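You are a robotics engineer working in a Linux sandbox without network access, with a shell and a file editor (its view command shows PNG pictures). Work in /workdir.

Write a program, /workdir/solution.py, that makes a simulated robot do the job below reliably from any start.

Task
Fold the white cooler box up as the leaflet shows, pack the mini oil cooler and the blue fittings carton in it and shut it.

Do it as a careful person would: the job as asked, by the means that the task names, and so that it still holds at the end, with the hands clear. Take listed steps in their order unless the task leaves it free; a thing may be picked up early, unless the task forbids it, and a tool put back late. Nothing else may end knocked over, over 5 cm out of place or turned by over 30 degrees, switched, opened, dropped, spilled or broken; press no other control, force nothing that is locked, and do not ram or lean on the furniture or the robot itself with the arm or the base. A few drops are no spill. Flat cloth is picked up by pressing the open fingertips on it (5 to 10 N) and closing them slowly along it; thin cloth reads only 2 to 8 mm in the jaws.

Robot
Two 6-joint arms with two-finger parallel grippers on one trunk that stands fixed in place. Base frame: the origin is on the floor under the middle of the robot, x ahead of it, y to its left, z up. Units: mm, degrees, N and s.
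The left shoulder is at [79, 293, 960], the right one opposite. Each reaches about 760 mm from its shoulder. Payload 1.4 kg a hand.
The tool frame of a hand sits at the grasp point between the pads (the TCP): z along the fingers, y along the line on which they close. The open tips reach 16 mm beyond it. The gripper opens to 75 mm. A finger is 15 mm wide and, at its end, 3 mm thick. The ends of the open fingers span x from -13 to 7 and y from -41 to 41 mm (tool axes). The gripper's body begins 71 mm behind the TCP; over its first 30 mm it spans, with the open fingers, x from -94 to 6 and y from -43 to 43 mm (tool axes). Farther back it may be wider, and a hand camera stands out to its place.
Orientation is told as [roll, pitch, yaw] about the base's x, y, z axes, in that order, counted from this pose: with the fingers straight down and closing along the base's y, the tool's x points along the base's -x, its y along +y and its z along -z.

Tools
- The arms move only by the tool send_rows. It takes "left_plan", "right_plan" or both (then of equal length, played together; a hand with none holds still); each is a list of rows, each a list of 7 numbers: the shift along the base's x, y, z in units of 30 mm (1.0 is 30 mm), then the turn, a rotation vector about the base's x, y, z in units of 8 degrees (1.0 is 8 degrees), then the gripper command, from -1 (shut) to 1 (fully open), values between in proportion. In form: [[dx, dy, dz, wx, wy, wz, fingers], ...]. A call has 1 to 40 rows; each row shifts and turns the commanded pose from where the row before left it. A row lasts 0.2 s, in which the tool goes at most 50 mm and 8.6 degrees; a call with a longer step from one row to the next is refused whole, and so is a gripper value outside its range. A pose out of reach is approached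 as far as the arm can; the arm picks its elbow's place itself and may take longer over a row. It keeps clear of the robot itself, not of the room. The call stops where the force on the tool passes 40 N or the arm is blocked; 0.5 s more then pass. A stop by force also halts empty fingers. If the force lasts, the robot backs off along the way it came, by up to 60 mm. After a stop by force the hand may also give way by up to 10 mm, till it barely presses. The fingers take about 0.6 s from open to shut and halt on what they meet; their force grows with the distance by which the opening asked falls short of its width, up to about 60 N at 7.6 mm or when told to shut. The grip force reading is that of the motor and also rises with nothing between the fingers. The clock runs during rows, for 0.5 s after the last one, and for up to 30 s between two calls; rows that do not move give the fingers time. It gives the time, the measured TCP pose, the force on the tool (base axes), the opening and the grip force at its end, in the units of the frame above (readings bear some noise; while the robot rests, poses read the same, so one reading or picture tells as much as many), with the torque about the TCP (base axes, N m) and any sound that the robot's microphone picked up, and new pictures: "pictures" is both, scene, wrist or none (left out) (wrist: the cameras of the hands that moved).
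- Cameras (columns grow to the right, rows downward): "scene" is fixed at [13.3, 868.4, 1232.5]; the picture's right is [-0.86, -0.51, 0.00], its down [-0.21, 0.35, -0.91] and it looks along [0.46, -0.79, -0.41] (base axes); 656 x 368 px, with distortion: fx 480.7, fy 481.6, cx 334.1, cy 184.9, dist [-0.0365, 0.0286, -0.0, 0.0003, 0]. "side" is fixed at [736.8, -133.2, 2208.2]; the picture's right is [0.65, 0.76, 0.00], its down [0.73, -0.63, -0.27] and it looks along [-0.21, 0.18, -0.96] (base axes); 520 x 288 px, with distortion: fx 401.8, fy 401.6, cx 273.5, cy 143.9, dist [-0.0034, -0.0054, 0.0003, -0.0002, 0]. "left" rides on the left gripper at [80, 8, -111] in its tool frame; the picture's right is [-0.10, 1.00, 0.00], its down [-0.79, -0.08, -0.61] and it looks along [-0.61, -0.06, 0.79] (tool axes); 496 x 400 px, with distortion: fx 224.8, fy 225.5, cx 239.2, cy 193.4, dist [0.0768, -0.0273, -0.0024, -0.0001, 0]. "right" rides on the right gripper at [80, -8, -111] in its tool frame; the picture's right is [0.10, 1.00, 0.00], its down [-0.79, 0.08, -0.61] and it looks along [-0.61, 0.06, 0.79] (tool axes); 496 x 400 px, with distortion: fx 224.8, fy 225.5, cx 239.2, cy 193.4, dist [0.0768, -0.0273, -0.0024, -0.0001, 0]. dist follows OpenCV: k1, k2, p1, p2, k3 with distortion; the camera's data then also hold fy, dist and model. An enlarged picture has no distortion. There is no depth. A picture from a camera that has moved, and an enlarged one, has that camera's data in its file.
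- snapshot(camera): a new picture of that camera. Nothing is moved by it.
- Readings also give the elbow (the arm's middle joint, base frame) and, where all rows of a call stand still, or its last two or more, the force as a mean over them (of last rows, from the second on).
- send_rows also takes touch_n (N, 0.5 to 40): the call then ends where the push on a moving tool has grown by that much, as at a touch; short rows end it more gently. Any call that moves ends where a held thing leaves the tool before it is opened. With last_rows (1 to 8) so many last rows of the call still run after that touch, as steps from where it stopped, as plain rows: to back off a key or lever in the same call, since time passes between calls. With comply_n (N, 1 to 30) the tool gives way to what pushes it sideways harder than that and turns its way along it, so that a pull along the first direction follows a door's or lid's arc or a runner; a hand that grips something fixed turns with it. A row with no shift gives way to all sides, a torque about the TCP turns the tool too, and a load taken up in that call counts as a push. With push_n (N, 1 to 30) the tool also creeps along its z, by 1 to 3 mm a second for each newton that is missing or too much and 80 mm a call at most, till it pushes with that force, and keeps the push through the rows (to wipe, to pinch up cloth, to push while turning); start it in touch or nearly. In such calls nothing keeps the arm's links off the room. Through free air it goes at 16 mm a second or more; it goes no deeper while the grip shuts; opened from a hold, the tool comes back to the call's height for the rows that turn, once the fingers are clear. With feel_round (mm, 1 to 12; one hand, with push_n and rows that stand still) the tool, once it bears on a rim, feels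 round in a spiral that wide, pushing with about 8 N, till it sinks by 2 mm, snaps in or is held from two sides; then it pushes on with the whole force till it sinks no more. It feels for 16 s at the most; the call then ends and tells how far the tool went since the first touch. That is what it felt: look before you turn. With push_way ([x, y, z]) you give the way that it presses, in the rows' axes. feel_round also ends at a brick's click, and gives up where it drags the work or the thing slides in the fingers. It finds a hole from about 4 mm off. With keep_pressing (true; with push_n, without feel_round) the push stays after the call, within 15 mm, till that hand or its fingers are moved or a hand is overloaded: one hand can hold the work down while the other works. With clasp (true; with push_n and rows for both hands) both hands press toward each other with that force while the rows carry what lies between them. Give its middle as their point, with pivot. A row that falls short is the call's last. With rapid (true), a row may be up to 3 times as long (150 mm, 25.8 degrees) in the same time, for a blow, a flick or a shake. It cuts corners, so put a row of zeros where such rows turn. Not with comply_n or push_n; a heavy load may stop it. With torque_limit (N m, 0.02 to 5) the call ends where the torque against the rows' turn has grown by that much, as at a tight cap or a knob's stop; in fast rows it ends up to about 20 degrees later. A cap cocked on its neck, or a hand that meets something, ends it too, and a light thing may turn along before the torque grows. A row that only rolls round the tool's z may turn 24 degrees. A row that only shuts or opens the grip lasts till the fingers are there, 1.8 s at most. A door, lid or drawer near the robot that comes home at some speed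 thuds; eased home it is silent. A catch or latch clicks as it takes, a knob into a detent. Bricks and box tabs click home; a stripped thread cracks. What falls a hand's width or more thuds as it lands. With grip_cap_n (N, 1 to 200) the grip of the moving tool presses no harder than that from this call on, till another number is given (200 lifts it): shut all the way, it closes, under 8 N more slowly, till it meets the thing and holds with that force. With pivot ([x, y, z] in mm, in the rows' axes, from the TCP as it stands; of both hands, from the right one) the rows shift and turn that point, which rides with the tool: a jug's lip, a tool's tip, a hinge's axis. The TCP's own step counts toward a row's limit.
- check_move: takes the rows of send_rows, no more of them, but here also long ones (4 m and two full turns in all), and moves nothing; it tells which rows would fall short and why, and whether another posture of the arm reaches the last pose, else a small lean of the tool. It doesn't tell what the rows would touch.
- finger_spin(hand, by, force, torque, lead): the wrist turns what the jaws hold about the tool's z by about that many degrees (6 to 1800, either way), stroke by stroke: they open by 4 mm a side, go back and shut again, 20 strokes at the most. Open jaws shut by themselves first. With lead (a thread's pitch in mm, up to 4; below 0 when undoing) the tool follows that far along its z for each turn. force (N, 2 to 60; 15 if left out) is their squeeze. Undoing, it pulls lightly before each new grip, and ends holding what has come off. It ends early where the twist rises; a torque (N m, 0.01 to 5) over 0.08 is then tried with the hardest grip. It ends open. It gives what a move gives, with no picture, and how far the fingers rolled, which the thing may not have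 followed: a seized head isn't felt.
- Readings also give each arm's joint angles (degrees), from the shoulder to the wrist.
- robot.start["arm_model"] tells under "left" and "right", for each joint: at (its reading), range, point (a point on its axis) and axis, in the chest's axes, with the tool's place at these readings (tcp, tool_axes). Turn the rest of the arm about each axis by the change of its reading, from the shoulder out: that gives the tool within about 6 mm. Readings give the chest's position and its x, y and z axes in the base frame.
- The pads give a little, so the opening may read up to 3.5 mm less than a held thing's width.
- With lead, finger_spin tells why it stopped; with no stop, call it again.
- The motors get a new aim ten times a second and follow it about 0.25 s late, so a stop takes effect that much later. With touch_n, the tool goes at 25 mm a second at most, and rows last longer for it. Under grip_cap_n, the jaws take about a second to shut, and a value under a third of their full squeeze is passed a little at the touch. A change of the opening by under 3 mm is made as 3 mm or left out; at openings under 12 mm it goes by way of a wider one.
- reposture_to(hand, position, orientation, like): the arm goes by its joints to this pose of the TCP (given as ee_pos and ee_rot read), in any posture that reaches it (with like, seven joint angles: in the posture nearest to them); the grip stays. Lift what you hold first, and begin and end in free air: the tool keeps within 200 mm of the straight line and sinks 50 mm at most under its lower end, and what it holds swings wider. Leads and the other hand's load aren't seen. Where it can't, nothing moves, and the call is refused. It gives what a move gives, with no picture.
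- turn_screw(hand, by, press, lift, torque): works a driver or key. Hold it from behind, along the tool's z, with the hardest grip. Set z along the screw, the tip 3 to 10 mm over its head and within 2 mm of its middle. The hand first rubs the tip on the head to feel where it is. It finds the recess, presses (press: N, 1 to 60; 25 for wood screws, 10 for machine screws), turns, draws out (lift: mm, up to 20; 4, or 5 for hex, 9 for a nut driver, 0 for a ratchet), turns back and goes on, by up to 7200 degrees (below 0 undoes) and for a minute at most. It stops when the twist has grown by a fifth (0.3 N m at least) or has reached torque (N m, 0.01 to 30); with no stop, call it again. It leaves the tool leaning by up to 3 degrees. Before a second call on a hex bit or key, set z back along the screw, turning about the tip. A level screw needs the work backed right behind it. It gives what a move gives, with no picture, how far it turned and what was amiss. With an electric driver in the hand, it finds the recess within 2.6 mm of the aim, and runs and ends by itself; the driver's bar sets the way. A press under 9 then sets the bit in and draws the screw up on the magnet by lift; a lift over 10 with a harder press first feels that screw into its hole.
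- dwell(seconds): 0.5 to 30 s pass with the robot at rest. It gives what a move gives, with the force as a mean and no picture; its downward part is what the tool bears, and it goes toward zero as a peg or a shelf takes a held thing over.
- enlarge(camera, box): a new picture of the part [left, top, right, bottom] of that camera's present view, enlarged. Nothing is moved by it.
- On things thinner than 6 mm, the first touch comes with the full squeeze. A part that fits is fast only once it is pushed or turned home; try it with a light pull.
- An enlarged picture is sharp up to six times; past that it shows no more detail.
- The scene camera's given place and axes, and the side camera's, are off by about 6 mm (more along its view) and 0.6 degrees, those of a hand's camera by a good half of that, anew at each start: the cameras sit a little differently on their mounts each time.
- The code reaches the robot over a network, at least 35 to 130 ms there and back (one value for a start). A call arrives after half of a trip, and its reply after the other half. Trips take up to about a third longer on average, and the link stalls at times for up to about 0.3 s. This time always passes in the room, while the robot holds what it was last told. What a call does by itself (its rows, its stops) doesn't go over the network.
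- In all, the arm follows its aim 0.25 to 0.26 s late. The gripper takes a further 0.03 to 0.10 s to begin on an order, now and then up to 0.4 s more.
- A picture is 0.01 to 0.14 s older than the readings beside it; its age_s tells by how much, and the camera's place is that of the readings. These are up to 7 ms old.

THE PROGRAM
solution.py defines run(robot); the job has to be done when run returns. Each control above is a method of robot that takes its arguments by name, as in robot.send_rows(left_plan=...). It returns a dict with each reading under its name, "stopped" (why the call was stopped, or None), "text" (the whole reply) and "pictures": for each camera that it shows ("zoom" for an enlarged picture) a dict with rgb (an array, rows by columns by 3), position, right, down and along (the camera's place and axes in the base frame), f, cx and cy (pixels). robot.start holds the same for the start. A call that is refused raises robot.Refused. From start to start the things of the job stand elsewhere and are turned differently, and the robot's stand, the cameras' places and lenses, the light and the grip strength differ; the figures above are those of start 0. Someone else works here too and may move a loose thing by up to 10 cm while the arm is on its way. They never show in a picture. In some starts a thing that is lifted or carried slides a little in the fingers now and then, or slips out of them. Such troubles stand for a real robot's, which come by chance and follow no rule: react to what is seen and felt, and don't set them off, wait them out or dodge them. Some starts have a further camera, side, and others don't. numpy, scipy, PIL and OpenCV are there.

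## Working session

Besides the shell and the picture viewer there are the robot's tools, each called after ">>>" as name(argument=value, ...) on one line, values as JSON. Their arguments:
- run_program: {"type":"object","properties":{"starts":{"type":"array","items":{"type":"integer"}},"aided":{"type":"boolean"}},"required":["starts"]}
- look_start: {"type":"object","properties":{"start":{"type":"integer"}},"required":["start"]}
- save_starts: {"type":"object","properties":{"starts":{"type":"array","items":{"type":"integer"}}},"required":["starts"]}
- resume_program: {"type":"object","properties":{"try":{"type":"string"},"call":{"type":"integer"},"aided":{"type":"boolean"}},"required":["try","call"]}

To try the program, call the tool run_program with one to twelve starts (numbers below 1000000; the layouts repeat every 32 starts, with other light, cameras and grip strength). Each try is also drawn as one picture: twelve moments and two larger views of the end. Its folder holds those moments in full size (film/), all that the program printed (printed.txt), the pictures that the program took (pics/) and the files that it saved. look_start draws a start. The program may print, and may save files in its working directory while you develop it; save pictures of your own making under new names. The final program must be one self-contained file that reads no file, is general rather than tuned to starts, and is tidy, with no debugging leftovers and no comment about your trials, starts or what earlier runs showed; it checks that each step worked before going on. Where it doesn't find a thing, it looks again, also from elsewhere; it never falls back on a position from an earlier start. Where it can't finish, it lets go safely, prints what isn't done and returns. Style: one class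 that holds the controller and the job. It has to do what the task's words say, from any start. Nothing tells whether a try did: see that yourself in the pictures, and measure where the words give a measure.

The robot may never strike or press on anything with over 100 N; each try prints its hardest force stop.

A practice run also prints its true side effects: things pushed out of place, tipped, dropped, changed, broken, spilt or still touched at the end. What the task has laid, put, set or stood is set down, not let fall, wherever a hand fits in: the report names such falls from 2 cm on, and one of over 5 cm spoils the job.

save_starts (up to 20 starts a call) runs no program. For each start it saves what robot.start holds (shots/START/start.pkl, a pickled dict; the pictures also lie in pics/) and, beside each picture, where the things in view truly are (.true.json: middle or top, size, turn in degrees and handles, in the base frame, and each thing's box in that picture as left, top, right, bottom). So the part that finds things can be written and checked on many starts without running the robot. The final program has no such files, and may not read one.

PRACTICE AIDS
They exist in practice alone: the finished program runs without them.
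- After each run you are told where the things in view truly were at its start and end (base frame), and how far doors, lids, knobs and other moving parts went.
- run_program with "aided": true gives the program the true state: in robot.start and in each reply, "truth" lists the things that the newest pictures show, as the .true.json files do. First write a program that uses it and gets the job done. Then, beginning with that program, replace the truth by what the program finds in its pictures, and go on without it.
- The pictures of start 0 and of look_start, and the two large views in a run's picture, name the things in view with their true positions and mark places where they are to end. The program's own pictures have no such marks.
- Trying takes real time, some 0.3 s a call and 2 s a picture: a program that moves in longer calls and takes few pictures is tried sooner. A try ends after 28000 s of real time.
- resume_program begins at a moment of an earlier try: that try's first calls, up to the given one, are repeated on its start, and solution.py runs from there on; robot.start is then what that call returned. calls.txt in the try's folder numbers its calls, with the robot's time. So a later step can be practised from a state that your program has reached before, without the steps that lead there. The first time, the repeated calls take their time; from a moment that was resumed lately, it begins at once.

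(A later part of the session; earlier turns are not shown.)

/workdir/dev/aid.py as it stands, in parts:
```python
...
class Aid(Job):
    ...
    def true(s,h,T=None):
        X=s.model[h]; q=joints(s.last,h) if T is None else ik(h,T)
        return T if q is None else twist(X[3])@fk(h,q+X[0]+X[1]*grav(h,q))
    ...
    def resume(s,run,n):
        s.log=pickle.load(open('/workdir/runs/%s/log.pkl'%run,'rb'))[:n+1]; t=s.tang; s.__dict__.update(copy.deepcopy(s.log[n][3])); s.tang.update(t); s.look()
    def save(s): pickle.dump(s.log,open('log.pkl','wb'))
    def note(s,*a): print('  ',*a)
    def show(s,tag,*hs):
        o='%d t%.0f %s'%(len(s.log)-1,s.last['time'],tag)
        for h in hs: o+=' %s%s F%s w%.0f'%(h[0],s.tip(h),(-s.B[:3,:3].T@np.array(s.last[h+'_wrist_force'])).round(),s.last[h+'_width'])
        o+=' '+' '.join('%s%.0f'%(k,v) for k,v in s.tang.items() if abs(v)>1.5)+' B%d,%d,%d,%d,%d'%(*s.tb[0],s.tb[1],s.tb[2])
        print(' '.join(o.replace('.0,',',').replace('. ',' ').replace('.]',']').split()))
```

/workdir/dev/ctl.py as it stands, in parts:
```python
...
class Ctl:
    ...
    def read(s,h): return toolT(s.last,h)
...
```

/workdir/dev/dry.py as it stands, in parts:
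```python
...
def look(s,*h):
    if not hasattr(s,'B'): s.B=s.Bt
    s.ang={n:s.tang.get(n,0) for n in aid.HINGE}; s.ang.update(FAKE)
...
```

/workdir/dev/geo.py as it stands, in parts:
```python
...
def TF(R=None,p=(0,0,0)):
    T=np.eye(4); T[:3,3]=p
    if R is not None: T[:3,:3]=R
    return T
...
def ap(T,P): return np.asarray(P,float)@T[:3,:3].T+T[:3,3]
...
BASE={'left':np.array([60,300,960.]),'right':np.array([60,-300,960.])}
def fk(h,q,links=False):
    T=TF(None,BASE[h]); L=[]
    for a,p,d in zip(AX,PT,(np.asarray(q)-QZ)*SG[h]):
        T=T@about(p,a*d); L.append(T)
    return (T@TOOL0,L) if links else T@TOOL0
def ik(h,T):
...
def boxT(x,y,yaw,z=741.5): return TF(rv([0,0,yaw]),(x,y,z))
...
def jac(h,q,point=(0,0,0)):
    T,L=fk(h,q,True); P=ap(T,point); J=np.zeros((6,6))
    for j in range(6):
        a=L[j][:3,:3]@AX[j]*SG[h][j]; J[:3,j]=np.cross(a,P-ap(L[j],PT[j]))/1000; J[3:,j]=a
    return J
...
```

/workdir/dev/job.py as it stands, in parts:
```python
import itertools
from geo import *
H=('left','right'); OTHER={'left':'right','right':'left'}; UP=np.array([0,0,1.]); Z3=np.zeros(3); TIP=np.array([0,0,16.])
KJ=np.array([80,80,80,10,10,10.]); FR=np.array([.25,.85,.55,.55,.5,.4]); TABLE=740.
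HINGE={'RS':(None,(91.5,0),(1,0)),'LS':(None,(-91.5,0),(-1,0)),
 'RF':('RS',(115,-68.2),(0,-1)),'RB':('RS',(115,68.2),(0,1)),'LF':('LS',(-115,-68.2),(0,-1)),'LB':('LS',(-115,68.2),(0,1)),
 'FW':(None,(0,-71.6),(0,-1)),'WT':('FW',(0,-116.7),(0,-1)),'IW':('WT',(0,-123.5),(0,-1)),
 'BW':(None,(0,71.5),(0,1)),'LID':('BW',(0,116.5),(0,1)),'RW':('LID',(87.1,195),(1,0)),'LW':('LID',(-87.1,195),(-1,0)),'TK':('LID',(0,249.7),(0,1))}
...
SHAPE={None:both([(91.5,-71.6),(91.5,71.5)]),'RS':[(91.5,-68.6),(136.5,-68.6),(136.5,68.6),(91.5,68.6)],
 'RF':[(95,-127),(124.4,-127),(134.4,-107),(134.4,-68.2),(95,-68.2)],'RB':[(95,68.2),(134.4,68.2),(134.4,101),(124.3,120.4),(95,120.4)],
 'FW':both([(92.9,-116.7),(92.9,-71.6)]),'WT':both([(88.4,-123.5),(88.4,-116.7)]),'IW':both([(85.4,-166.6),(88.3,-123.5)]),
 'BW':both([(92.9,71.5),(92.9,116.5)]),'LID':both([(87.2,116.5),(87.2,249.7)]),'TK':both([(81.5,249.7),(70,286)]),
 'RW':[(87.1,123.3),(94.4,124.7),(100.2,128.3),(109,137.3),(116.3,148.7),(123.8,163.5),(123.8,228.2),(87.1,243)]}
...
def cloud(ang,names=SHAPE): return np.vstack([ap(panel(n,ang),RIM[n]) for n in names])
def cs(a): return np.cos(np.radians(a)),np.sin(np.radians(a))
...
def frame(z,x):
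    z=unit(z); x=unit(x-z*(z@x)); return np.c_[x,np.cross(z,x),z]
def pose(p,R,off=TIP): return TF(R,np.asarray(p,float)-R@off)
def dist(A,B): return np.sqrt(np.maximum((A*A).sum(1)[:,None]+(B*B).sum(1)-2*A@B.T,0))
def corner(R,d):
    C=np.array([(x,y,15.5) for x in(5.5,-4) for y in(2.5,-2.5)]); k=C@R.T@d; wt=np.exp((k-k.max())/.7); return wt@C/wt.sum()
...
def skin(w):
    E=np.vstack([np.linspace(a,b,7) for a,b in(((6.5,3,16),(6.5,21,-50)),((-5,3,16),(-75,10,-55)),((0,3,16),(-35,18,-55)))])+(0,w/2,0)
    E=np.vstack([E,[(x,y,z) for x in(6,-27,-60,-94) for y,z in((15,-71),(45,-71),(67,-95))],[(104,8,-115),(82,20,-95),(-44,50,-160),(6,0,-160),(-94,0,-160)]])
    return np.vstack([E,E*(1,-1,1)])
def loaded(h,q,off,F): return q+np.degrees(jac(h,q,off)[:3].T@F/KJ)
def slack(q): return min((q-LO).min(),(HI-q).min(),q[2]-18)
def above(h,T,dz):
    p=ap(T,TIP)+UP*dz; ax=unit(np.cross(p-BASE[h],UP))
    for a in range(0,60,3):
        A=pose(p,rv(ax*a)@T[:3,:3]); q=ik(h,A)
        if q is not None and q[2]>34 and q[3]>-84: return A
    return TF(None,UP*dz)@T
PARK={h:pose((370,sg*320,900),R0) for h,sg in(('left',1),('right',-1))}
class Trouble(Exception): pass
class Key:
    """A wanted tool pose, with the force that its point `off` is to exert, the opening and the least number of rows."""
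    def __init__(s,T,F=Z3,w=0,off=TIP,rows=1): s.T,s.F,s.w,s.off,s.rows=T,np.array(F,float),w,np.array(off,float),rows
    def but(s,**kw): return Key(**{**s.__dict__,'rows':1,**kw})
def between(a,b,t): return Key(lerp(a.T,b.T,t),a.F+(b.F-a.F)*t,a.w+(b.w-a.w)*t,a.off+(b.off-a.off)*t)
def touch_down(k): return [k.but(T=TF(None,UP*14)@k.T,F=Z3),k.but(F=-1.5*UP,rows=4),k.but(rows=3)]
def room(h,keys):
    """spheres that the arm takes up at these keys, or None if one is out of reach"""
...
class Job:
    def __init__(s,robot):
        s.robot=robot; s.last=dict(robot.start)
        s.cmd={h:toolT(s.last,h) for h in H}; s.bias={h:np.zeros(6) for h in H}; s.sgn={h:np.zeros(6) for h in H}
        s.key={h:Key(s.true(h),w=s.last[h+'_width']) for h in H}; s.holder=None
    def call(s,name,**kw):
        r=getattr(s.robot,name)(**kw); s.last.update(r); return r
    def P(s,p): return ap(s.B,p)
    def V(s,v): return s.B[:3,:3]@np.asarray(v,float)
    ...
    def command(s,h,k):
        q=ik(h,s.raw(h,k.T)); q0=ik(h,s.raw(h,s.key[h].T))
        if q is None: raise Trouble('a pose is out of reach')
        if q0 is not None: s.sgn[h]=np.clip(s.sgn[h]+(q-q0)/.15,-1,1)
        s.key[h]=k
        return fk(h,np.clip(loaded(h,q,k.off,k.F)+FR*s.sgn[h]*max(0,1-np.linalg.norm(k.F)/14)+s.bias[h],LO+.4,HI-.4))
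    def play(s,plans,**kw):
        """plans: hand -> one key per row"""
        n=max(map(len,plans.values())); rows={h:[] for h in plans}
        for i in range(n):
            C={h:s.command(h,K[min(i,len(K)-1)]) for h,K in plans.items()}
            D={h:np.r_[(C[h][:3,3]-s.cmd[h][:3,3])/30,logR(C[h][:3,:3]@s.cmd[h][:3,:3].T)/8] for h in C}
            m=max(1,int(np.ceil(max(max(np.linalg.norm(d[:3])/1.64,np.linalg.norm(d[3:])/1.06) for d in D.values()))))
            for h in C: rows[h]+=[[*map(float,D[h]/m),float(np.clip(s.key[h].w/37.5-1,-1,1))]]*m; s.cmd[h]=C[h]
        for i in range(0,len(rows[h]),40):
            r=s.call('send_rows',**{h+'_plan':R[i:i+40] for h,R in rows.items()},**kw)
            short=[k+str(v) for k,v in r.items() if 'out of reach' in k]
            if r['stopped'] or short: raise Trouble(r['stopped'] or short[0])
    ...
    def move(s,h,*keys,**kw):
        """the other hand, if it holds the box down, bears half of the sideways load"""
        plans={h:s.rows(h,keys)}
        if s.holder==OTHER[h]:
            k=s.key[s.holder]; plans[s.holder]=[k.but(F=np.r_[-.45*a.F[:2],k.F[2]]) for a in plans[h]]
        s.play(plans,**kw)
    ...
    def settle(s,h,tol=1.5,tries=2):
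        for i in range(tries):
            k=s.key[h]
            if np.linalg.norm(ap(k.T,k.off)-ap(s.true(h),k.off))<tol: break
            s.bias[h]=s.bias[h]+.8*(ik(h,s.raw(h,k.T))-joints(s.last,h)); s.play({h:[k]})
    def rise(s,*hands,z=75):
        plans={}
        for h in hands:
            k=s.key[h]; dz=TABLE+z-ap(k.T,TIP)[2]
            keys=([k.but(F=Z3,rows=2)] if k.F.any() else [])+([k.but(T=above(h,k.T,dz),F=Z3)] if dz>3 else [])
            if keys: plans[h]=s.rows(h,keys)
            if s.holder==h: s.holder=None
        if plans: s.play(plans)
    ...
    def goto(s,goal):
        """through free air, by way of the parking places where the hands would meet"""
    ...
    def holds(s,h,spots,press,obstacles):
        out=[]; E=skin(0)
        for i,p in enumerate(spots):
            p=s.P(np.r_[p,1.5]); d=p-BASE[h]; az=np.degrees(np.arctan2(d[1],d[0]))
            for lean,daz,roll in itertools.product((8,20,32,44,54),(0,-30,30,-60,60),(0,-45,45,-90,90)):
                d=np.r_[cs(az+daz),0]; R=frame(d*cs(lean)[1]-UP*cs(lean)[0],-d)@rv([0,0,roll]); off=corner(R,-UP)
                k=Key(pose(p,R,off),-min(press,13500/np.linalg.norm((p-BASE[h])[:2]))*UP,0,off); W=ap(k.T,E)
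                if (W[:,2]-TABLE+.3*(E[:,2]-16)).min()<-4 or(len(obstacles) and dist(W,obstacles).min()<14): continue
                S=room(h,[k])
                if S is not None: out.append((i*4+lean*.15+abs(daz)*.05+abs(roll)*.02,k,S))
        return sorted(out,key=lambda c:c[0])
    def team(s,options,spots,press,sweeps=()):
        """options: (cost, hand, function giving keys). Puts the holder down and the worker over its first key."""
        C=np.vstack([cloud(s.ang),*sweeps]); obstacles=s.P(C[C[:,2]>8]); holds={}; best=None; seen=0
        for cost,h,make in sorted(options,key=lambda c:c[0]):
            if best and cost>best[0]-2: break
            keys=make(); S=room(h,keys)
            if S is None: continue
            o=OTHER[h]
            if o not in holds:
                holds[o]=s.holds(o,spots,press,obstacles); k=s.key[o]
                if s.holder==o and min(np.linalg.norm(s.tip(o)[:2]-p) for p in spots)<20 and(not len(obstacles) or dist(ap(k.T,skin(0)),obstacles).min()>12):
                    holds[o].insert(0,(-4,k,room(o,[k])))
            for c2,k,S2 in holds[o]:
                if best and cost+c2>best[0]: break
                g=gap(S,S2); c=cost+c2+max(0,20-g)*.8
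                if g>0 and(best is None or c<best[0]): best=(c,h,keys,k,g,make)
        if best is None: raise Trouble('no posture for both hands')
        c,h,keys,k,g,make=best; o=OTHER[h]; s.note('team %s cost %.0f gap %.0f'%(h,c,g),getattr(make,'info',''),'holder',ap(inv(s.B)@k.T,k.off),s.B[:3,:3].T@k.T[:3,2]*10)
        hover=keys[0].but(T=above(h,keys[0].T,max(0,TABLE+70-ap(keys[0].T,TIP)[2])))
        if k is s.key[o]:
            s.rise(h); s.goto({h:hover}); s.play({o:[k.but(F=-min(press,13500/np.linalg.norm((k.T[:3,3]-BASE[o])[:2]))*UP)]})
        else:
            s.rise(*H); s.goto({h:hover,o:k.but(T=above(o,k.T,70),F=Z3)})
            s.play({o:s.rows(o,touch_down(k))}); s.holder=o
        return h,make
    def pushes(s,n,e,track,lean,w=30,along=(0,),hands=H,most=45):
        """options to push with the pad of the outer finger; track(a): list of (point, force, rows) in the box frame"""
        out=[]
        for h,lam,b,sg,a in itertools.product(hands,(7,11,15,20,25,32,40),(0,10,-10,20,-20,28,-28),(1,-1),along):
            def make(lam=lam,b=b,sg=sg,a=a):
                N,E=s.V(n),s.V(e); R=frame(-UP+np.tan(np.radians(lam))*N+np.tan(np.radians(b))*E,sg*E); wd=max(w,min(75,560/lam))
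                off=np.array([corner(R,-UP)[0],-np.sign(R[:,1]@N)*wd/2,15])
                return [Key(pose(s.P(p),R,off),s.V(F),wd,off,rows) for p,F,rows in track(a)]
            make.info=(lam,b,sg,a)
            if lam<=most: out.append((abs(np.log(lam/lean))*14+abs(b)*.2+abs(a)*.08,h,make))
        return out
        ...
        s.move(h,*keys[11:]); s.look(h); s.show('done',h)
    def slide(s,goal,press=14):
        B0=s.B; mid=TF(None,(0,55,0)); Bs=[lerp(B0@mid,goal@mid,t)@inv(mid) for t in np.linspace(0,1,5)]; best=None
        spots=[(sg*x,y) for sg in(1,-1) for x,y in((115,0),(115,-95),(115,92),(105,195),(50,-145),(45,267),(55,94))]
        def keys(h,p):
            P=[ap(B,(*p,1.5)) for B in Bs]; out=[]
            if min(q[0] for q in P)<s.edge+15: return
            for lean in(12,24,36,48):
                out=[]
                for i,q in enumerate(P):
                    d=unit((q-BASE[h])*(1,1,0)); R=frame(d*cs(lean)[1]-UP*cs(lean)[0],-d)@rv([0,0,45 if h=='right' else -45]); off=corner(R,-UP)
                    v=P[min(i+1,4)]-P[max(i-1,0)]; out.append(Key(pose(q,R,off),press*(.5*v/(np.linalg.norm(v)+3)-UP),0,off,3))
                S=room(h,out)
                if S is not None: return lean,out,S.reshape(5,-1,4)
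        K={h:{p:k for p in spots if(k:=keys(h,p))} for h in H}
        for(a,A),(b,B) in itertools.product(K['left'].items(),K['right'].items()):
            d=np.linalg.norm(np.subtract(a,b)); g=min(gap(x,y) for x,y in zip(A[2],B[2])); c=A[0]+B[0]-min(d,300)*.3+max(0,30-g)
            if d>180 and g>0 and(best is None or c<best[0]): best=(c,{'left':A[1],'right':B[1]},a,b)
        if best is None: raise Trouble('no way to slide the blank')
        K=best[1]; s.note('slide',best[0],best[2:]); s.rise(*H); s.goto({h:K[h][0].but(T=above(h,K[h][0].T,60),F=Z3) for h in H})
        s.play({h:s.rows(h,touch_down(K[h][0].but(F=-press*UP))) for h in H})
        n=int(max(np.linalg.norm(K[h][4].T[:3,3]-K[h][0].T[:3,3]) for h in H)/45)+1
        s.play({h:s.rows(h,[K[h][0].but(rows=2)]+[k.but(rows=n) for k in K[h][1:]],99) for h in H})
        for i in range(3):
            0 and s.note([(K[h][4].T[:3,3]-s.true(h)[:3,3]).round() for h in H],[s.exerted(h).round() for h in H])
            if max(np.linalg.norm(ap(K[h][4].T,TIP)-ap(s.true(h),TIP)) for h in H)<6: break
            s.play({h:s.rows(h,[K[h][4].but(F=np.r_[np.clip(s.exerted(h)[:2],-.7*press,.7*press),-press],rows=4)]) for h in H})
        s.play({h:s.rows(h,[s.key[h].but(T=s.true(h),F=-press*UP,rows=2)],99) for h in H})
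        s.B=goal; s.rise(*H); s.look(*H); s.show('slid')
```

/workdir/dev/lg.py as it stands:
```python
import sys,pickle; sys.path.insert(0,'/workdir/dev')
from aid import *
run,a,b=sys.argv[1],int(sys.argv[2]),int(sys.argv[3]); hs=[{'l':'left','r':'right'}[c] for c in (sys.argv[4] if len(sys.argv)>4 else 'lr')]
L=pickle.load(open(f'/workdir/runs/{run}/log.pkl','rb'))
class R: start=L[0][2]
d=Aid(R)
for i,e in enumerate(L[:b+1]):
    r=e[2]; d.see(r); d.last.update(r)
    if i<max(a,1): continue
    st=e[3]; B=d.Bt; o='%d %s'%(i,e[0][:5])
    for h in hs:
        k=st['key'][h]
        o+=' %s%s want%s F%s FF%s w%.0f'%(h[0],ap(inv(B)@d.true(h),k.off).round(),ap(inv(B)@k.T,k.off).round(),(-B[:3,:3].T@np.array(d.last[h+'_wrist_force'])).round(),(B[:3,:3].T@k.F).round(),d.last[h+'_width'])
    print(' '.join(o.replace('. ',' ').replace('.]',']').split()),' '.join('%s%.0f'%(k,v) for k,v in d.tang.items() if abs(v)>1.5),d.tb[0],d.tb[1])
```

View /workdir/start0/pics/000_scene.png

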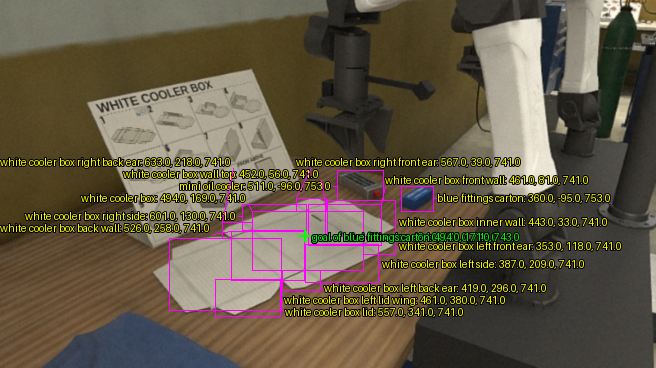

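```bash
cd /workdir; python - <<'E'
import re
s=open('dev/job.py').read()
s=s.replace('''def slack(q):''','''def bearable(h,k,press):
    """the downward force, up to press, that the soft joints give within their travel"""
    q=ik(h,k.T)
    if q is None: return 0
    give=np.linalg.norm(fk(h,loaded(h,q,k.off,-20*UP))[:3,3]-k.T[:3,3])/20
    return min(press,112/give,13000/np.linalg.norm((k.T[:3,3]-BASE[h])[:2]))
def slack(q):''')
s=s.replace('''k=Key(pose(p,R,off),-min(press,13500/np.linalg.norm((p-BASE[h])[:2]))*UP,0,off); W=ap(k.T,E)''','''k=Key(pose(p,R,off),Z3,0,off); W=ap(k.T,E)''')
s=s.replace('''                S=room(h,[k])
                if S is not None: out.append((i*4+lean*.15+abs(daz)*.05+abs(roll)*.02,k,S))''','''                f=bearable(h,k,press); k.F=-f*UP; S=room(h,[k])
                if S is not None: out.append((i*4+lean*.1+abs(daz)*.05+abs(roll)*.02+(press-f)*1.2,k,S))''')
s=s.replace('''k.but(F=-min(press,13500/np.linalg.norm((k.T[:3,3]-BASE[o])[:2]))*UP)''','''k.but(F=-bearable(o,k,press)*UP)''')
s=s.replace("s.B[:3,:3].T@k.T[:3,2]*10)","s.B[:3,:3].T@k.T[:3,2]*10,k.F[2].round())")
open('dev/job.py','w').write(s)
E
timeout 100 python dev/dry.py 10 028_start10 8 2>&1 | tail -12 | cut -c1-200
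```

```text
   team left cost 14 gap 22 (11, -20, -1, 0) holder [30.  -0.   1.5] [ 0.1  1.4 -9.9] -25.0
20 0 z-12.1 | -6:(-41,50.4 F1,1 a0.2)
35 0 z-15.1 | -6:(-69,47.2 F1,1 a0.2)
50 0 z-17.3 | -6:(-96,31.1 F1,1 a0.2)
11 0 z-10.5 | -6:(-21,43.0 F1,1 a0.2)
6 0 z-10.7 | -6:(-12,34.4 F1,1 a0.2)
6 -20 z-15.2 | -6:(-32,12.9 F1,1 a0.2)
dry ok 32 calls, sim 47 s, cpu 3 s
```

>>> resume_program(try="028_start10", call=8, aided=true)

```text
start 10: the program ran to its end; ended at 38 s after 13 calls; force stops 1, the hardest at 42 N; side effects: parcel is still touched; picture: runs/031_start10/film.png
truly, at the start (base frame, mm): white cooler box middle [433.0, -16.0, 741.0], turned -72.0 degrees; mini oil cooler middle [583.0, -263.0, 753.0], turned 40.0 degrees; white cooler box inside top [435.0, -15.0, 743.0], turned -72.0 degrees; blue fittings carton middle [413.0, -254.0, 753.0], turned 122.0 degrees; folded blue t-shirt middle [482.0, 516.0, 769.0], turned -89.0 degrees; folded blue t-shirt middle [490.0, 507.0, 749.0], turned -91.0 degrees; white cooler box right front ear middle [377.0, -154.0, 741.0], turned to -0.0 degrees (shut 90.0, open 0.0); white cooler box inner wall middle [295.0, -61.0, 741.0], turned to 0.0 degrees (shut 90.0, open 0.0); white cooler box wall top middle [319.0, -53.0, 741.0], turned to -0.0 degrees (shut 90.0, open 0.0); white cooler box right side middle [469.0, -124.0, 741.0], turned to 0.0 degrees (shut 90.0, open 0.0); white cooler box front wall middle [344.0, -45.0, 741.0], turned to -0.0 degrees (shut 90.0, open 0.0); white cooler box left side middle [397.0, 93.0, 741.0], turned to 0.0 degrees (shut 90.0, open 0.0); white cooler box left back ear middle [486.0, 122.0, 741.0], turned to 0.0 degrees (shut 90.0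, open 0.0); white cooler box left front ear middle [306.0, 62.0, 741.0], turned to -0.0 degrees (shut 90.0, open 0.0); white cooler box right back ear middle [558.0, -94.0, 741.0], turned to 0.0 degrees (shut 90.0, open 0.0); white cooler box left lid wing middle [577.0, 142.0, 741.0], turned to 0.0 degrees (shut 90.0, open 0.0)
truly, at the end (base frame, mm): white cooler box middle [420.0, 75.0, 741.0], turned -42.0 degrees; mini oil cooler middle [583.0, -263.0, 753.0], turned 40.0 degrees; white cooler box inside top [421.0, 76.0, 743.0], turned -42.0 degrees; blue fittings carton middle [413.0, -254.0, 753.0], turned 122.0 degrees; white cooler box left side middle [335.0, 151.0, 742.0], turned to 0.2 degrees (shut 90.0, open 0.0); white cooler box right side middle [505.0, -1.0, 742.0], turned to 0.1 degrees (shut 90.0, open 0.0); white cooler box left back ear middle [398.0, 221.0, 742.0], turned to 0.0 degrees (shut 90.0, open 0.0); white cooler box front wall middle [357.0, 5.0, 742.0], turned to 0.1 degrees (shut 90.0, open 0.0); white cooler box back wall middle [483.0, 145.0, 741.0], turned to 0.0 degrees (shut 90.0, open 0.0); white cooler box wall top middle [340.0, -15.0, 742.0], turned to -0.0 degrees (shut 90.0, open 0.0); white cooler box right front ear middle [441.0, -73.0, 742.0], turned to 0.0 degrees (shut 90.0, open 0.0); white cooler box left front ear middle [271.0, 79.0, 742.0], turned to 0.1 degrees (shut 90.0, open 0.0); white cooler box right back ear middle [568.0, 69.0, 742.0], turned to 0.1 degrees (shut 90.0, open 0.0); white cooler box inner wall middle [323.0, -34.0, 742.0], turned to -0.0 degrees (shut 90.0, open 0.0); white cooler box left lid wing middle [467.0, 283.0, 741.0], turned to -0.0 degrees (shut 90.0, open 0.0); white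 cooler box lid middle [542.0, 212.0, 741.0], turned to -0.0 degrees (shut 90.0, open 0.0)
truly, parts that move: white cooler box right front ear turns from 90 (shut) to 0 (open) degrees: -0 at the start, -0 to -0 on the way, 0 at the end; white cooler box inner wall turns from 90 (shut) to 0 (open) degrees: 0 at the start, 0 to 0 on the way, -0 at the end; white cooler box wall top turns from 90 (shut) to 0 (open) degrees: -0 at the start, -0 to -0 on the way, -0 at the end; white cooler box right side turns from 90 (shut) to 0 (open) degrees: 0 at the start, 0 to 0.1 on the way, 0.1 at the end; white cooler box front wall turns from 90 (shut) to 0 (open) degrees: -0 at the start, -0 to 0.1 on the way, 0.1 at the end; white cooler box left side turns from 90 (shut) to 0 (open) degrees: 0 at the start, 0 to 0.2 on the way, 0.2 at the end; white cooler box left back ear turns from 90 (shut) to 0 (open) degrees: 0 at the start, 0 to 0 on the way, 0 at the end; white cooler box left front ear turns from 90 (shut) to 0 (open) degrees: -0 at the start, -0 to 0.1 on the way, 0.1 at the end
   team left cost 14 gap 22 (11, -20, -1, 0) holder [30.  -0.   1.5] [ 0.1  1.4 -9.9] -25.0
20 0 z-1.0 | -6:(-44,46.5 F1,-1 a0.2)
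TROUBLE stopped in row 6 (left hand): the force on the tool passed its limit at 42 N (the readings are from after the stop); the commanded pose is now the measured one
```

```bash
cd /workdir; python dev/lg.py 031_start10 9 22 l; cat runs/031_start10/calls.txt | tail -8 | cut -c1-200
```

```text
9 send_ l[-154 26 66] want[-148 25 63] F[-1 -1 1] FF[0 0 0] w50  [420.0, 75.0, 742.0] -42.0
10 send_ l[-154 26 66] want[-148 25 63] F[ 0 -1 1] FF[0 0 0] w50  [420.0, 75.0, 741.0] -42.0
11 send_ l[-150 25 17] want[-148 25 16] F[-1 -0 1] FF[0 0 0] w30  [420.0, 75.0, 741.0] -42.0
12 send_ l[-149 26 17] want[-148 25 16] F[1 0 1] FF[0 0 0] w30  [420.0, 75.0, 741.0] -42.0
13 send_ l[-158 23 -1] want[-148 25 -0] F[ 2 1 -12] FF[ 0 0 -6] w30  [420.0, 75.0, 741.0] -42.0
14 send_ l[-44 58 47] want[-136 25 -0] F[ 1 1 -0] FF[15 -0 -6] w30  [420.0, 75.0, 741.0] -42.0
15 send_ l[-44 58 47] want[-136 25 -0] F[ 1 0 -1] FF[15 -0 -6] w30  [420.0, 75.0, 741.0] -42.0
16 send_ l[-133 27 22] want[-142 25 22] F[ 0 -0 1] FF[0 0 0] w30  [420.0, 75.0, 741.0] -42.0
17 send_ l[-149 24 13] want[-148 25 16] F[-1 0 -1] FF[0 0 0] w30  [420.0, 75.0, 741.0] -42.0
18 send_ l[-150 23 13] want[-148 25 16] F[ 1 0 -0] FF[0 0 0] w30  [420.0, 75.0, 741.0] -42.0
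19 send_ l[-151 22 13] want[-148 25 16] F[-0 1 0] FF[0 0 0] w30  [420.0, 75.0, 741.0] -42.0
20 send_ l[-157 22 0] want[-148 25 -0] F[ 8 -1 -16] FF[ 0 0 -6] w30  [420.0, 75.0, 741.0] -42.0
21 send_ l[-158 22 1] want[-137 25 -0] F[-0 -0 -0] FF[15 -0 -6] w30  [420.0, 75.0, 741.0] -42.0
14 29.4 s send_rows
15 30.2 s send_rows
16 31.4 s send_rows
17 32.7 s send_rows
18 33.5 s send_rows
19 34.2 s send_rows
20 36.0 s send_rows
21 37.8 s send_rows
```

```bash
cd /workdir
python - <<'E'
s=open('dev/job.py').read()
s=s.replace('''def loaded(h,q,off,F): return q+np.degrees(jac(h,q,off)[:3].T@F/KJ)''','''def loaded(h,q,off,F,M=Z3): return q+np.degrees(jac(h,q,off).T@np.r_[F,M]/KJ)''')
s=s.replace('''def __init__(s,T,F=Z3,w=0,off=TIP,rows=1): s.T,s.F,s.w,s.off,s.rows=T,np.array(F,float),w,np.array(off,float),rows''','''def __init__(s,T,F=Z3,w=0,off=TIP,rows=1,M=Z3,shut=False): s.T,s.F,s.w,s.off,s.rows,s.M,s.shut=T,np.array(F,float),w,np.array(off,float),rows,np.array(M,float),shut
    M=Z3; shut=False''')
s=s.replace('''a.w+(b.w-a.w)*t,a.off+(b.off-a.off)*t)''','''a.w+(b.w-a.w)*t,a.off+(b.off-a.off)*t,1,a.M+(b.M-a.M)*t,b.shut)''')
s=s.replace('''return [k.but(T=TF(None,UP*14)@k.T,F=Z3),k.but(F=-1.5*UP,rows=4),k.but(rows=3)]''','''return [k.but(T=TF(None,UP*14)@k.T,F=Z3,M=Z3),k.but(F=-1.5*UP,M=Z3,rows=4),k.but(rows=3)]''')
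s=s.replace("np.clip(loaded(h,q,k.off,k.F)+FR","np.clip(loaded(h,q,k.off,k.F,k.M)+FR")
s=s.replace("float(np.clip(s.key[h].w/37.5-1,-1,1))]","-1. if s.key[h].shut else float(np.clip(s.key[h].w/37.5-1,-1,1))]")
s=s.replace("keys=([k.but(F=Z3,rows=2)] if k.F.any() else [])+([k.but(T=above(h,k.T,dz),F=Z3)]","keys=([k.but(F=Z3,M=Z3,rows=2)] if k.F.any() else [])+([k.but(T=above(h,k.T,dz),F=Z3,M=Z3)]")
s+='''
    def jaw(s,name,a,sg,b=0):
        """keys that have the inner fingertip on the panel, g from the hinge, the hand leaning in by phi"""
        par,p,u=HINGE[name]; u=s.V((*u,0.)); e=np.cross(u,UP); p=s.P((*p,1.5))+e*a
        def key(g,phi,w,press=0,side=0,outer=0,up=0,**kw):
            c,sn=cs(phi); R=frame(u*sn-UP*c+e*np.tan(np.radians(b)),sg*e); y=np.sign(R[:,1]@u)
            off=np.array([corner(R,-UP)[0],-y*(w/2+1.5+np.clip(phi/5,-1.5,1.5)),16])
            return Key(pose(p-u*g+UP*up,R,off),-press*UP-side*u,w,off,M=-e*outer*w/1000,**kw)
        return key
'''
open('dev/job.py','w').write(s)
E
cat > solution.py <<'E'
import sys; sys.path.insert(0,'/workdir/dev')
from aid import *
def nip(s,name,L,a,h,P=22,cap=13,g=6,top=47):
    def ok(sg):
        K=s.jaw(name,a,sg); ks=[K(g,f,L+g,P,5) for f in(-3,20,top)]
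        return min(slack(ik(h,k.T)) for k in ks) if room(h,ks) is not None else -1
    sg=max((1,-1),key=ok); print(name,h,sg,ok(1),ok(-1)); K=s.jaw(name,a,sg); w=L+g+6
    def sh(t):
        R=s.B[:3,:3].T@s.true(h)[:3,:3]; u=np.r_[HINGE[name][2],0]; s.show(t+' phi%.0f g%.0f'%(np.degrees(np.arctan2(R[:,2]@u,-R[2,2])),s.last[h+'_grip_force']),h)
    s.rise(*H); s.goto({h:K(g,-3,w,up=60),OTHER[h]:Key(PARK[OTHER[h]])}); s.move(h,K(g,-3,w,up=12)); s.settle(h)
    s.move(h,*touch_down(K(g,-3,w,P,0,6))[1:]); sh('down')
    for i in range(4):
        s.move(h,K(g,-3,w-7,P,4,4,shut=True,rows=6),grip_cap_n=cap); w=s.last[h+'_width']; sh('shut')
        s.move(h,K(g,20,w,P,5,-4,shut=True)); sh('20')
        s.move(h,K(g,top,w,P,5,-4,shut=True)); sh('top'); w=s.last[h+'_width']
        if w<12: break
        s.move(h,K(g,top,w+8,P,0,rows=2),K(g,-3,L+g+6,P,0,4),grip_cap_n=200); w=L+g+6; sh('back')
    s.move(h,K(g,top-25,40,8,0,rows=3),K(g+4,0,45,0,up=10),grip_cap_n=200); s.rise(h); sh('end')
def run(robot):
    s=Aid(robot); s.resume('028_start10',8)
    try:
        nip(s,'RS',45,-45,'right')
    except Trouble as e: print('TROUBLE',e)
    finally: s.save()
E
timeout 100 python dev/dry.py 10 028_start10 8 2>&1 | tail -30 | cut -c1-200 | sed -n '1,3p;$p'
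```

```text
RS right 1 -1 -1
Traceback (most recent call last):
  File "/workdir/dev/dry.py", line 40, in <module>
TypeError: unsupported operand type(s) for -: 'NoneType' and 'float'
```

```bash
cd /workdir; cat > dev/t8.py <<'E'
import sys; sys.path.insert(0,'/workdir/dev')
from job import *
np.set_printoptions(precision=0,suppress=True,linewidth=200)
class J(Job):
    def __init__(s,B): s.B=B
s=J(boxT(420,75,-42))
for name,L,As in(('RS',45,(-45,0,45)),('LS',45,(-45,0,45)),('IW',43,(0,)),('TK',36.3,(-45,0,45)),('LW',36.7,(0,))):
  for h in H:
    for a in As:
      for b in (0,8,-8):
        for sg in(1,-1):
            K=s.jaw(name,a,sg,b); ks=[K(6,f,L+6,22,5) for f in(-3,20,35,47)]
            r=[room(h,[k]) is not None for k in ks]
            if sum(r)>=2: print(name,h,a,b,sg,''.join('x' if v else '.' for v in r),end=' | ')
  print()
E
python dev/t8.py
```

```text
RS left -45 0 1 .xxx | RS left -45 0 -1 .xxx | RS left -45 8 1 .xxx | RS left -45 8 -1 .xxx | RS left -45 -8 1 .xxx | RS left -45 -8 -1 .xxx | RS left 0 0 1 .xxx | RS left 0 0 -1 .xxx | RS left 0 8 1 .xxx | RS left 0 8 -1 .xxx | RS left 0 -8 1 .xxx | RS left 0 -8 -1 .xxx | RS left 45 0 1 .xxx | RS left 45 0 -1 .xxx | RS left 45 8 1 .xxx | RS left 45 8 -1 .xxx | RS left 45 -8 1 .xxx | RS left 45 -8 -1 .xxx | RS right 0 -8 1 ..xx | RS right 45 0 1 .xxx | RS right 45 -8 1 xxxx | 
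LS left -45 0 1 xxx. | LS left -45 0 -1 xxx. | LS left -45 8 1 xxx. | LS left -45 8 -1 xxx. | LS left -45 -8 1 xxx. | LS left -45 -8 -1 xxx. | LS left 0 0 1 xxx. | LS left 0 0 -1 xxx. | LS left 0 8 1 xxx. | LS left 0 8 -1 xxx. | LS left 0 -8 1 xxx. | LS left 0 -8 -1 xxx. | LS left 45 0 1 xxx. | LS left 45 0 -1 xx.. | LS left 45 8 1 xxx. | LS left 45 8 -1 xxx. | LS left 45 -8 1 xxx. | LS left 45 -8 -1 xx.. | LS right -45 0 -1 .xxx | LS right -45 8 -1 xxxx | 
IW left 0 0 1 xxxx | IW left 0 8 1 xxxx | IW left 0 -8 1 xxxx | IW right 0 0 1 xx.. | IW right 0 0 -1 xx.. | IW right 0 8 1 xx.. | IW right 0 8 -1 xx.. | IW right 0 -8 1 xx.. | IW right 0 -8 -1 xx.. | 
TK left -45 0 -1 .xxx | TK left -45 8 -1 xxxx | TK left -45 -8 -1 .xxx | TK left 0 0 -1 .xxx | TK left 0 8 -1 .xxx | TK left 0 -8 -1 ..xx | TK left 45 8 -1 ..xx | 
LW left 0 0 -1 xx.. | LW left 0 8 -1 xx.. | 
```

```bash
cd /workdir; sed -i "s/def nip(s,name,L,a,h,P=22/def nip(s,name,L,a,h,b=0,P=22/; s/s.jaw(name,a,sg)/s.jaw(name,a,sg,b)/g; s/        nip(s,'RS',45,-45,'right')/        nip(s,'RS',45,48,'right',-8); nip(s,'LS',45,0,'left',top=35)/" solution.py; timeout 100 python dev/dry.py 10 028_start10 8 2>&1 | cut -c1-200 | sed -n '1,3p;$p'
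```

```text
RS right 1 34.264229208248295 -1
LS left 1 10.423815985517749 8.76116249544657
dry ok 16 calls, sim 28 s, cpu 1 s
dry ok 16 calls, sim 28 s, cpu 1 s
```

>>> resume_program(try="028_start10", call=8, aided=true)

```text
start 10: the program ran to its end; ended at 100 s after 46 calls; force stops 0; side effects: none; picture: runs/032_start10/film.png
truly, at the start (base frame, mm): white cooler box middle [433.0, -16.0, 741.0], turned -72.0 degrees; mini oil cooler middle [583.0, -263.0, 753.0], turned 40.0 degrees; white cooler box inside top [435.0, -15.0, 743.0], turned -72.0 degrees; blue fittings carton middle [413.0, -254.0, 753.0], turned 122.0 degrees; folded blue t-shirt middle [482.0, 516.0, 769.0], turned -89.0 degrees; folded blue t-shirt middle [490.0, 507.0, 749.0], turned -91.0 degrees; white cooler box right front ear middle [377.0, -154.0, 741.0], turned to -0.0 degrees (shut 90.0, open 0.0); white cooler box inner wall middle [295.0, -61.0, 741.0], turned to 0.0 degrees (shut 90.0, open 0.0); white cooler box wall top middle [319.0, -53.0, 741.0], turned to -0.0 degrees (shut 90.0, open 0.0); white cooler box right side middle [469.0, -124.0, 741.0], turned to 0.0 degrees (shut 90.0, open 0.0); white cooler box front wall middle [344.0, -45.0, 741.0], turned to -0.0 degrees (shut 90.0, open 0.0); white cooler box left side middle [397.0, 93.0, 741.0], turned to 0.0 degrees (shut 90.0, open 0.0); white cooler box left back ear middle [486.0, 122.0, 741.0], turned to 0.0 degrees (shut 90.0, open 0.0); white cooler box left front ear middle [306.0, 62.0, 741.0], turned to -0.0 degrees (shut 90.0, open 0.0); white cooler box right back ear middle [558.0, -94.0, 741.0], turned to 0.0 degrees (shut 90.0, open 0.0); white cooler box left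 lid wing middle [577.0, 142.0, 741.0], turned to 0.0 degrees (shut 90.0, open 0.0)
truly, at the end (base frame, mm): white cooler box middle [422.0, 74.0, 742.0], turned -42.0 degrees; mini oil cooler middle [583.0, -263.0, 753.0], turned 40.0 degrees; white cooler box inside top [423.0, 75.0, 743.0], turned -42.0 degrees; blue fittings carton middle [413.0, -254.0, 753.0], turned 122.0 degrees; white cooler box left side middle [340.0, 149.0, 752.0], turned to 28.4 degrees (shut 90.0, open 0.0); white cooler box left front ear middle [275.0, 77.0, 752.0], turned to 0.1 degrees (shut 90.0, open 0.0); white cooler box left back ear middle [403.0, 218.0, 752.0], turned to 0.1 degrees (shut 90.0, open 0.0); white cooler box front wall middle [359.0, 4.0, 742.0], turned to 0.4 degrees (shut 90.0, open 0.0); white cooler box back wall middle [486.0, 144.0, 742.0], turned to 0.0 degrees (shut 90.0, open 0.0); white cooler box wall top middle [341.0, -15.0, 742.0], turned to -0.0 degrees (shut 90.0, open 0.0); white cooler box inner wall middle [324.0, -34.0, 742.0], turned to -0.0 degrees (shut 90.0, open 0.0); white cooler box left lid wing middle [471.0, 281.0, 742.0], turned to 0.0 degrees (shut 90.0, open 0.0); white cooler box right side middle [503.0, 1.0, 756.0], turned to 39.9 degrees (shut 90.0, open 0.0); white cooler box lid middle [546.0, 209.0, 742.0], turned to -0.0 degrees (shut 90.0, open 0.0); white cooler box right front ear middle [437.0, -71.0, 756.0], turned to 0.1 degrees (shut 90.0, open 0.0); white cooler box right back ear middle [566.0, 70.0, 756.0], turned to 0.0 degrees (shut 90.0, open 0.0)
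truly, parts that move: white cooler box right front ear turns from 90 (shut) to 0 (open) degrees: -0 at the start, -0 to 0.1 on the way, 0.1 at the end; white cooler box inner wall turns from 90 (shut) to 0 (open) degrees: 0 at the start, 0 to 0 on the way, -0 at the end; white cooler box wall top turns from 90 (shut) to 0 (open) degrees: -0 at the start, -0 to -0 on the way, -0 at the end; white cooler box right side turns from 90 (shut) to 0 (open) degrees: 0 at the start, 0 to 83.6 on the way, 39.9 at the end; white cooler box front wall turns from 90 (shut) to 0 (open) degrees: -0 at the start, -0 to 0.6 on the way, 0.4 at the end; white cooler box left side turns from 90 (shut) to 0 (open) degrees: 0 at the start, 0 to 61.2 on the way, 28.4 at the end; white cooler box left back ear turns from 90 (shut) to 0 (open) degrees: 0 at the start, 0 to 0.1 on the way, 0.1 at the end; white cooler box left front ear turns from 90 (shut) to 0 (open) degrees: -0 at the start, -0 to 0.1 on the way, 0.1 at the end
2,0
19 t37 20 phi19 g14 r[ 85.5 -47.6 -1 ] F[ -5 -1 -20] w41 RS35 B420,75,742,-42,0
20 t38 top phi45 g10 r[ 84.6 -46.2 -3 ] F[ -5 2 -19] w40 RS63 B420,75,741,-42,0
21 t41 back phi-1 g0 r[ 90.8 -47.3 -0.6] F[ 0 2 -18] w56 RS20 B420,75,742,-42,0
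22 t42 shut phi-3 g14 r[ 84.5 -47.5 -0.6] F[ -4 1 -21] w40 RS20 B420,75,742,-42,0
23 t44 20 phi19 g14 r[ 84.9 -47.2 -1.4] F[ -5 -0 -20] w40 RS42 B420,75,742,-42,0
24 t45 top phi45 g8 r[ 83.8 -46.4 -3.6] F[ -6 1 -20] w39 RS69 B420,75,741,-42,0
25 t48 back phi-2 g0 r[ 91.4 -47.4 -1.1] F[ -1 -0 -17] w57 RS30 B420,75,742,-42,0
26 t50 shut phi-4 g14 r[ 82.9 -47.2 -0.8] F[ -1 2 -20] w37 RS30 B420,75,742,-41,0
27 t51 20 phi18 g8 r[ 84 -46.6 -1.5] F[ -6 0 -19] w36 RS54 B420,75,742,-41,0
28 t53 top phi45 g9 r[ 81.9 -45.6 -3.1] F[ -6 2 -20] w33 RS84 B420,75,742,-41,0
29 t56 back phi-1 g0 r[ 91.3 -47.7 -1.7] F[ 0 3 -21] w57 RS41 B420,75,742,-41,0
31 t59 end phi-0 g0 r[ 82 -44.9 74.4] F[2 1 0] w44 RS40 B419,77,742,-42,0
LS left 1 8.488392536378853 6.166598437989194
36 t68 down phi-2 g0 l[-90.2 -2.8 -0.3] F[ 2 -1 -20] w57 RS40 B419,77,741,-42,0
37 t70 shut phi-3 g15 l[-85.7 -1.8 0.7] F[ 5 0 -20] w45 RS40 B419,77,741,-42,0
38 t71 20 phi19 g10 l[-83.9 -2.7 -1 ] F[ 7 0 -21] w44 LS24 RS40 B419,77,741,-42,0
39 t73 top phi35 g10 l[-83 -3.1 -2.7] F[ 7 -0 -18] w41 LS39 RS40 B420,76,741,-42,0
40 t76 back phi-1 g0 l[-95.1 -0.7 -1.2] F[ 0 1 -20] w57 LS10 RS40 B420,76,742,-42,0
41 t77 shut phi-3 g15 l[-86.4 -0.6 0.3] F[ 5 1 -19] w42 LS10 RS40 B419,76,742,-42,0
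42 t79 20 phi20 g14 l[-85.3 -2.9 -0.7] F[ 8 1 -20] w42 LS34 RS40 B419,76,741,-42,0
43 t80 top phi34 g13 l[-83.3 -2.7 -2.1] F[ 8 0 -20] w41 LS48 RS40 B420,76,741,-42,0
44 t82 back phi-1 g0 l[-93.2 -1 -1 ] F[ 1 2 -24] w57 LS17 RS40 B420,76,742,-42,0
45 t84 shut phi-3 g14 l[-84.8 -0.8 0.6] F[ 4 1 -18] w42 LS16 RS40 B419,76,742,-42,0
46 t85 20 phi19 g10 l[-83.8 -2.7 -0.6] F[ 7 1 -21] w41 LS40 RS40 B420,76,741,-42,0
47 t87 top phi34 g14 l[-82.6 -3.1 -2.4] F[ 6 -0 -22] w40 LS55 RS40 B420,75,741,-42,0
48 t89 back phi-0 g0 l[-92.7 -1.1 -1.1] F[ 1 1 -21] w57 LS22 RS40 B420,75,742,-42,0
49 t91 shut phi-3 g11 l[-83.9 -1.8 0.7] F[ 5 1 -22] w41 LS22 RS40 B419,75,741,-43,0
50 t93 20 phi19 g14 l[-83.1 -3.9 -0.8] F[ 7 1 -21] w39 LS45 RS40 B420,75,741,-43,0
51 t94 top phi34 g10 l[-81.9 -3.9 -2.5] F[ 8 1 -21] w39 LS61 RS40 B420,75,741,-43,0
52 t97 back phi-1 g0 l[-91.2 -1.7 -1.1] F[ 1 2 -22] w58 LS26 RS40 B420,75,741,-43,0
54 t100 end phi-0 g0 l[-79.5 2.2 76.7] F[-0 1 1] w44 LS28 RS40 B422,74,742,-42,0
```

```bash
cd /workdir
python - <<'E'
s=open('dev/job.py').read()
i=s.index("    def pushes(s,"); j=s.index("    def slide(s,")
s=s[:i]+s[j:]
i=s.index("    def jaw(s,")
s=s[:i]+'''    def hinge(s,name,a=0):
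        """a point on the hinge, the way out along its panel and the way along the hinge"""
        par,p,u=HINGE[name]; u=s.V((*u,0.)); e=np.cross(u,UP)
        return s.P((*p,0))+e*a,u,e
    def obstacles(s,skip=()):
        C=cloud(s.ang,[n for n in SHAPE if n not in skip]); return s.P(C[C[:,2]>8])
    def clear(s,keys,obstacles,least=9):
        for k in keys:
            E=skin(k.w); W=ap(k.T,E)
            if (W[:,2]-TABLE+.12*(E[:,2]-16)).min()<-3.5 or(len(obstacles) and dist(W,obstacles).min()<least): return False
        return True
    def solo(s,options,skip=()):
        """options: (cost, hand, function giving keys); the cheapest one that has room"""
        best=None; obstacles=s.obstacles(skip)
        for cost,h,make in sorted(options,key=lambda c:c[0]):
            if best and cost>=best[0]: break
            keys=make()
            if s.clear(keys,obstacles) and room(h,keys) is not None:
                cost+=max(0,20-min(slack(ik(h,k.T)) for k in keys))*.5
                if best is None or cost<best[0]: best=(cost,h,make)
        return best
    def approach(s,h,k):
        s.rise(*H); o=OTHER[h]
        s.goto({h:k.but(T=above(h,k.T,max(0,TABLE+75-ap(k.T,TIP)[2])),F=Z3,M=Z3),o:Key(PARK[o],w=s.key[o].w)})
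    def nips(s,name,L,g,along,press):
        def make(a,b,sg,top):
            p,u,e=s.hinge(name,a)
            def key(phi,w,press=0,side=0,outer=0,up=0,**kw):
                c,sn=cs(phi); R=frame(u*sn-UP*c+e*np.tan(np.radians(b)),sg*e)
                off=np.array([corner(R,-UP)[0],-np.sign(R[:,1]@u)*(w/2+1.5+np.clip(phi/5,-1.5,1.5)),16])
                return Key(pose(p-u*g+UP*(up+1.5),R,off),-press*UP-side*u,w,off,M=-e*outer*w/1000,**kw)
            w=L+g+7; f=press*.22
            return [key(-3,w,up=12),key(-3,w,1.5,rows=4),key(-3,w,press,0,6,rows=3),key(-3,w-9,press,f,4,shut=True,rows=6),
                    key(top/2,w-9,press,f,-4,shut=True),key(top,w-9,press,f,-4,shut=True),key(top,w+5,press,rows=2),key(top-15,w+8,rows=2),key(0,w+8,up=35)]
        return [(abs(a)*.05+abs(b)*.4+(50-top)*.4,h,partial(make,a,b,sg,top)) for h in H for a in along for b in(0,7,-7) for sg in(1,-1) for top in(50,42,34)]
    def turns(s,name,L,start,over,rest,along,depth=20):
        def make(a,b,sg,skew):
            p,u,e=s.hinge(name,a)
            def key(th,w,r=L-depth,out=0,press=0,lift=0,**kw):
                c,sn=cs(th); d=u*c+UP*sn; n=UP*c-u*sn; R=frame(-d+e*np.tan(np.radians(b)),sg*e); off=corner(R,-d)*(1,0,1)
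                return Key(pose(p+d*r+n*out+UP*lift,R,off),-press*UP,w,off,**kw)
            th=max(start+skew,40); c,sn=cs(th-start); w=22; grip=dict(shut=True,press=3)
            ready=dict(r=L*c-depth,out=w/2-L*sn-4.5)
            return [key(th,w,ready['r']+depth+6,ready['out']),key(th,w,**ready,rows=4),key(th,3,rows=5,shut=True),
                    *[key(t,3,**grip) for t in np.linspace(th,over,4)[1:]],key(rest,3,**grip),key(rest,20,rows=2),key(rest,20,L+12)]
        return [(abs(a)*.05+abs(b)*.1+skew*.2,h,partial(make,a,b,sg,skew)) for h in H for a in along for b in(0,12,-12,25,-25,35,-35) for sg in(1,-1) for skew in(15,28)]
    def nip(s,name,L,g=6,along=(0,),press=22,squeeze=13):
        best=s.solo(s.nips(name,L,g,along,press),[name])
        if best is None: raise Trouble('no posture to lift '+name)
        _,h,make=best; s.note('nip',name,h,make.args); K=make(); s.approach(h,K[0]); s.move(h,K[0]); s.settle(h)
        s.move(h,*K[1:3]); s.move(h,*K[3:6],grip_cap_n=squeeze); s.show('top',h); s.move(h,*K[6:],grip_cap_n=200); s.look(h); s.show('nipped',h)
    def turn(s,name,L,over,rest,along=(0,),dwell=8):
        best=s.solo(s.turns(name,L,s.ang[name],over,rest,along),[name]+[n for n in HINGE if HINGE[n][0]==name])
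        if best is None: raise Trouble('no posture to turn '+name)
        _,h,make=best; s.note('turn',name,h,make.args); K=make(); s.approach(h,K[0]); s.move(h,K[0]); s.settle(h)
        s.move(h,K[1]); s.show('ready',h); s.move(h,K[2],grip_cap_n=40); s.show('pinched',h); s.move(h,*K[3:6]); s.show('over',h); s.call('dwell',seconds=dwell)
        s.move(h,*K[6:],grip_cap_n=200); s.look(h); s.show('turned',h)
'''
s=s.replace("import itertools\n","import itertools\nfrom functools import partial\n")
open('dev/job.py','w').write(s)
E
cat > solution.py <<'E'
import sys; sys.path.insert(0,'/workdir/dev')
from aid import *
def run(robot):
    s=Aid(robot); s.resume('028_start10',8)
    try:
        for n in('RS','LS'):
            al=(0,25,-25,48,-48)
            for i in range(3):
                s.nip(n,45,along=al)
                if s.ang[n]>17: break
            s.turn(n,45,138,80,along=al)
    except Trouble as e: print('TROUBLE',e)
    finally: s.save()
E
ANG="dict(RS=20,LS=20)" timeout 100 python dev/dry.py 10 028_start10 8 2>&1 | cut -c1-200 | grep -v "^[0-9]"
```

```text
   nip RS right (48, -7, 1, 50)
   turn RS right (0, -35, 1, 15)
   nip LS right (-25, 7, -1, 50)
   turn LS right (48, 35, -1, 15)
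dry ok 27 calls, sim 67 s, cpu 4 s
```

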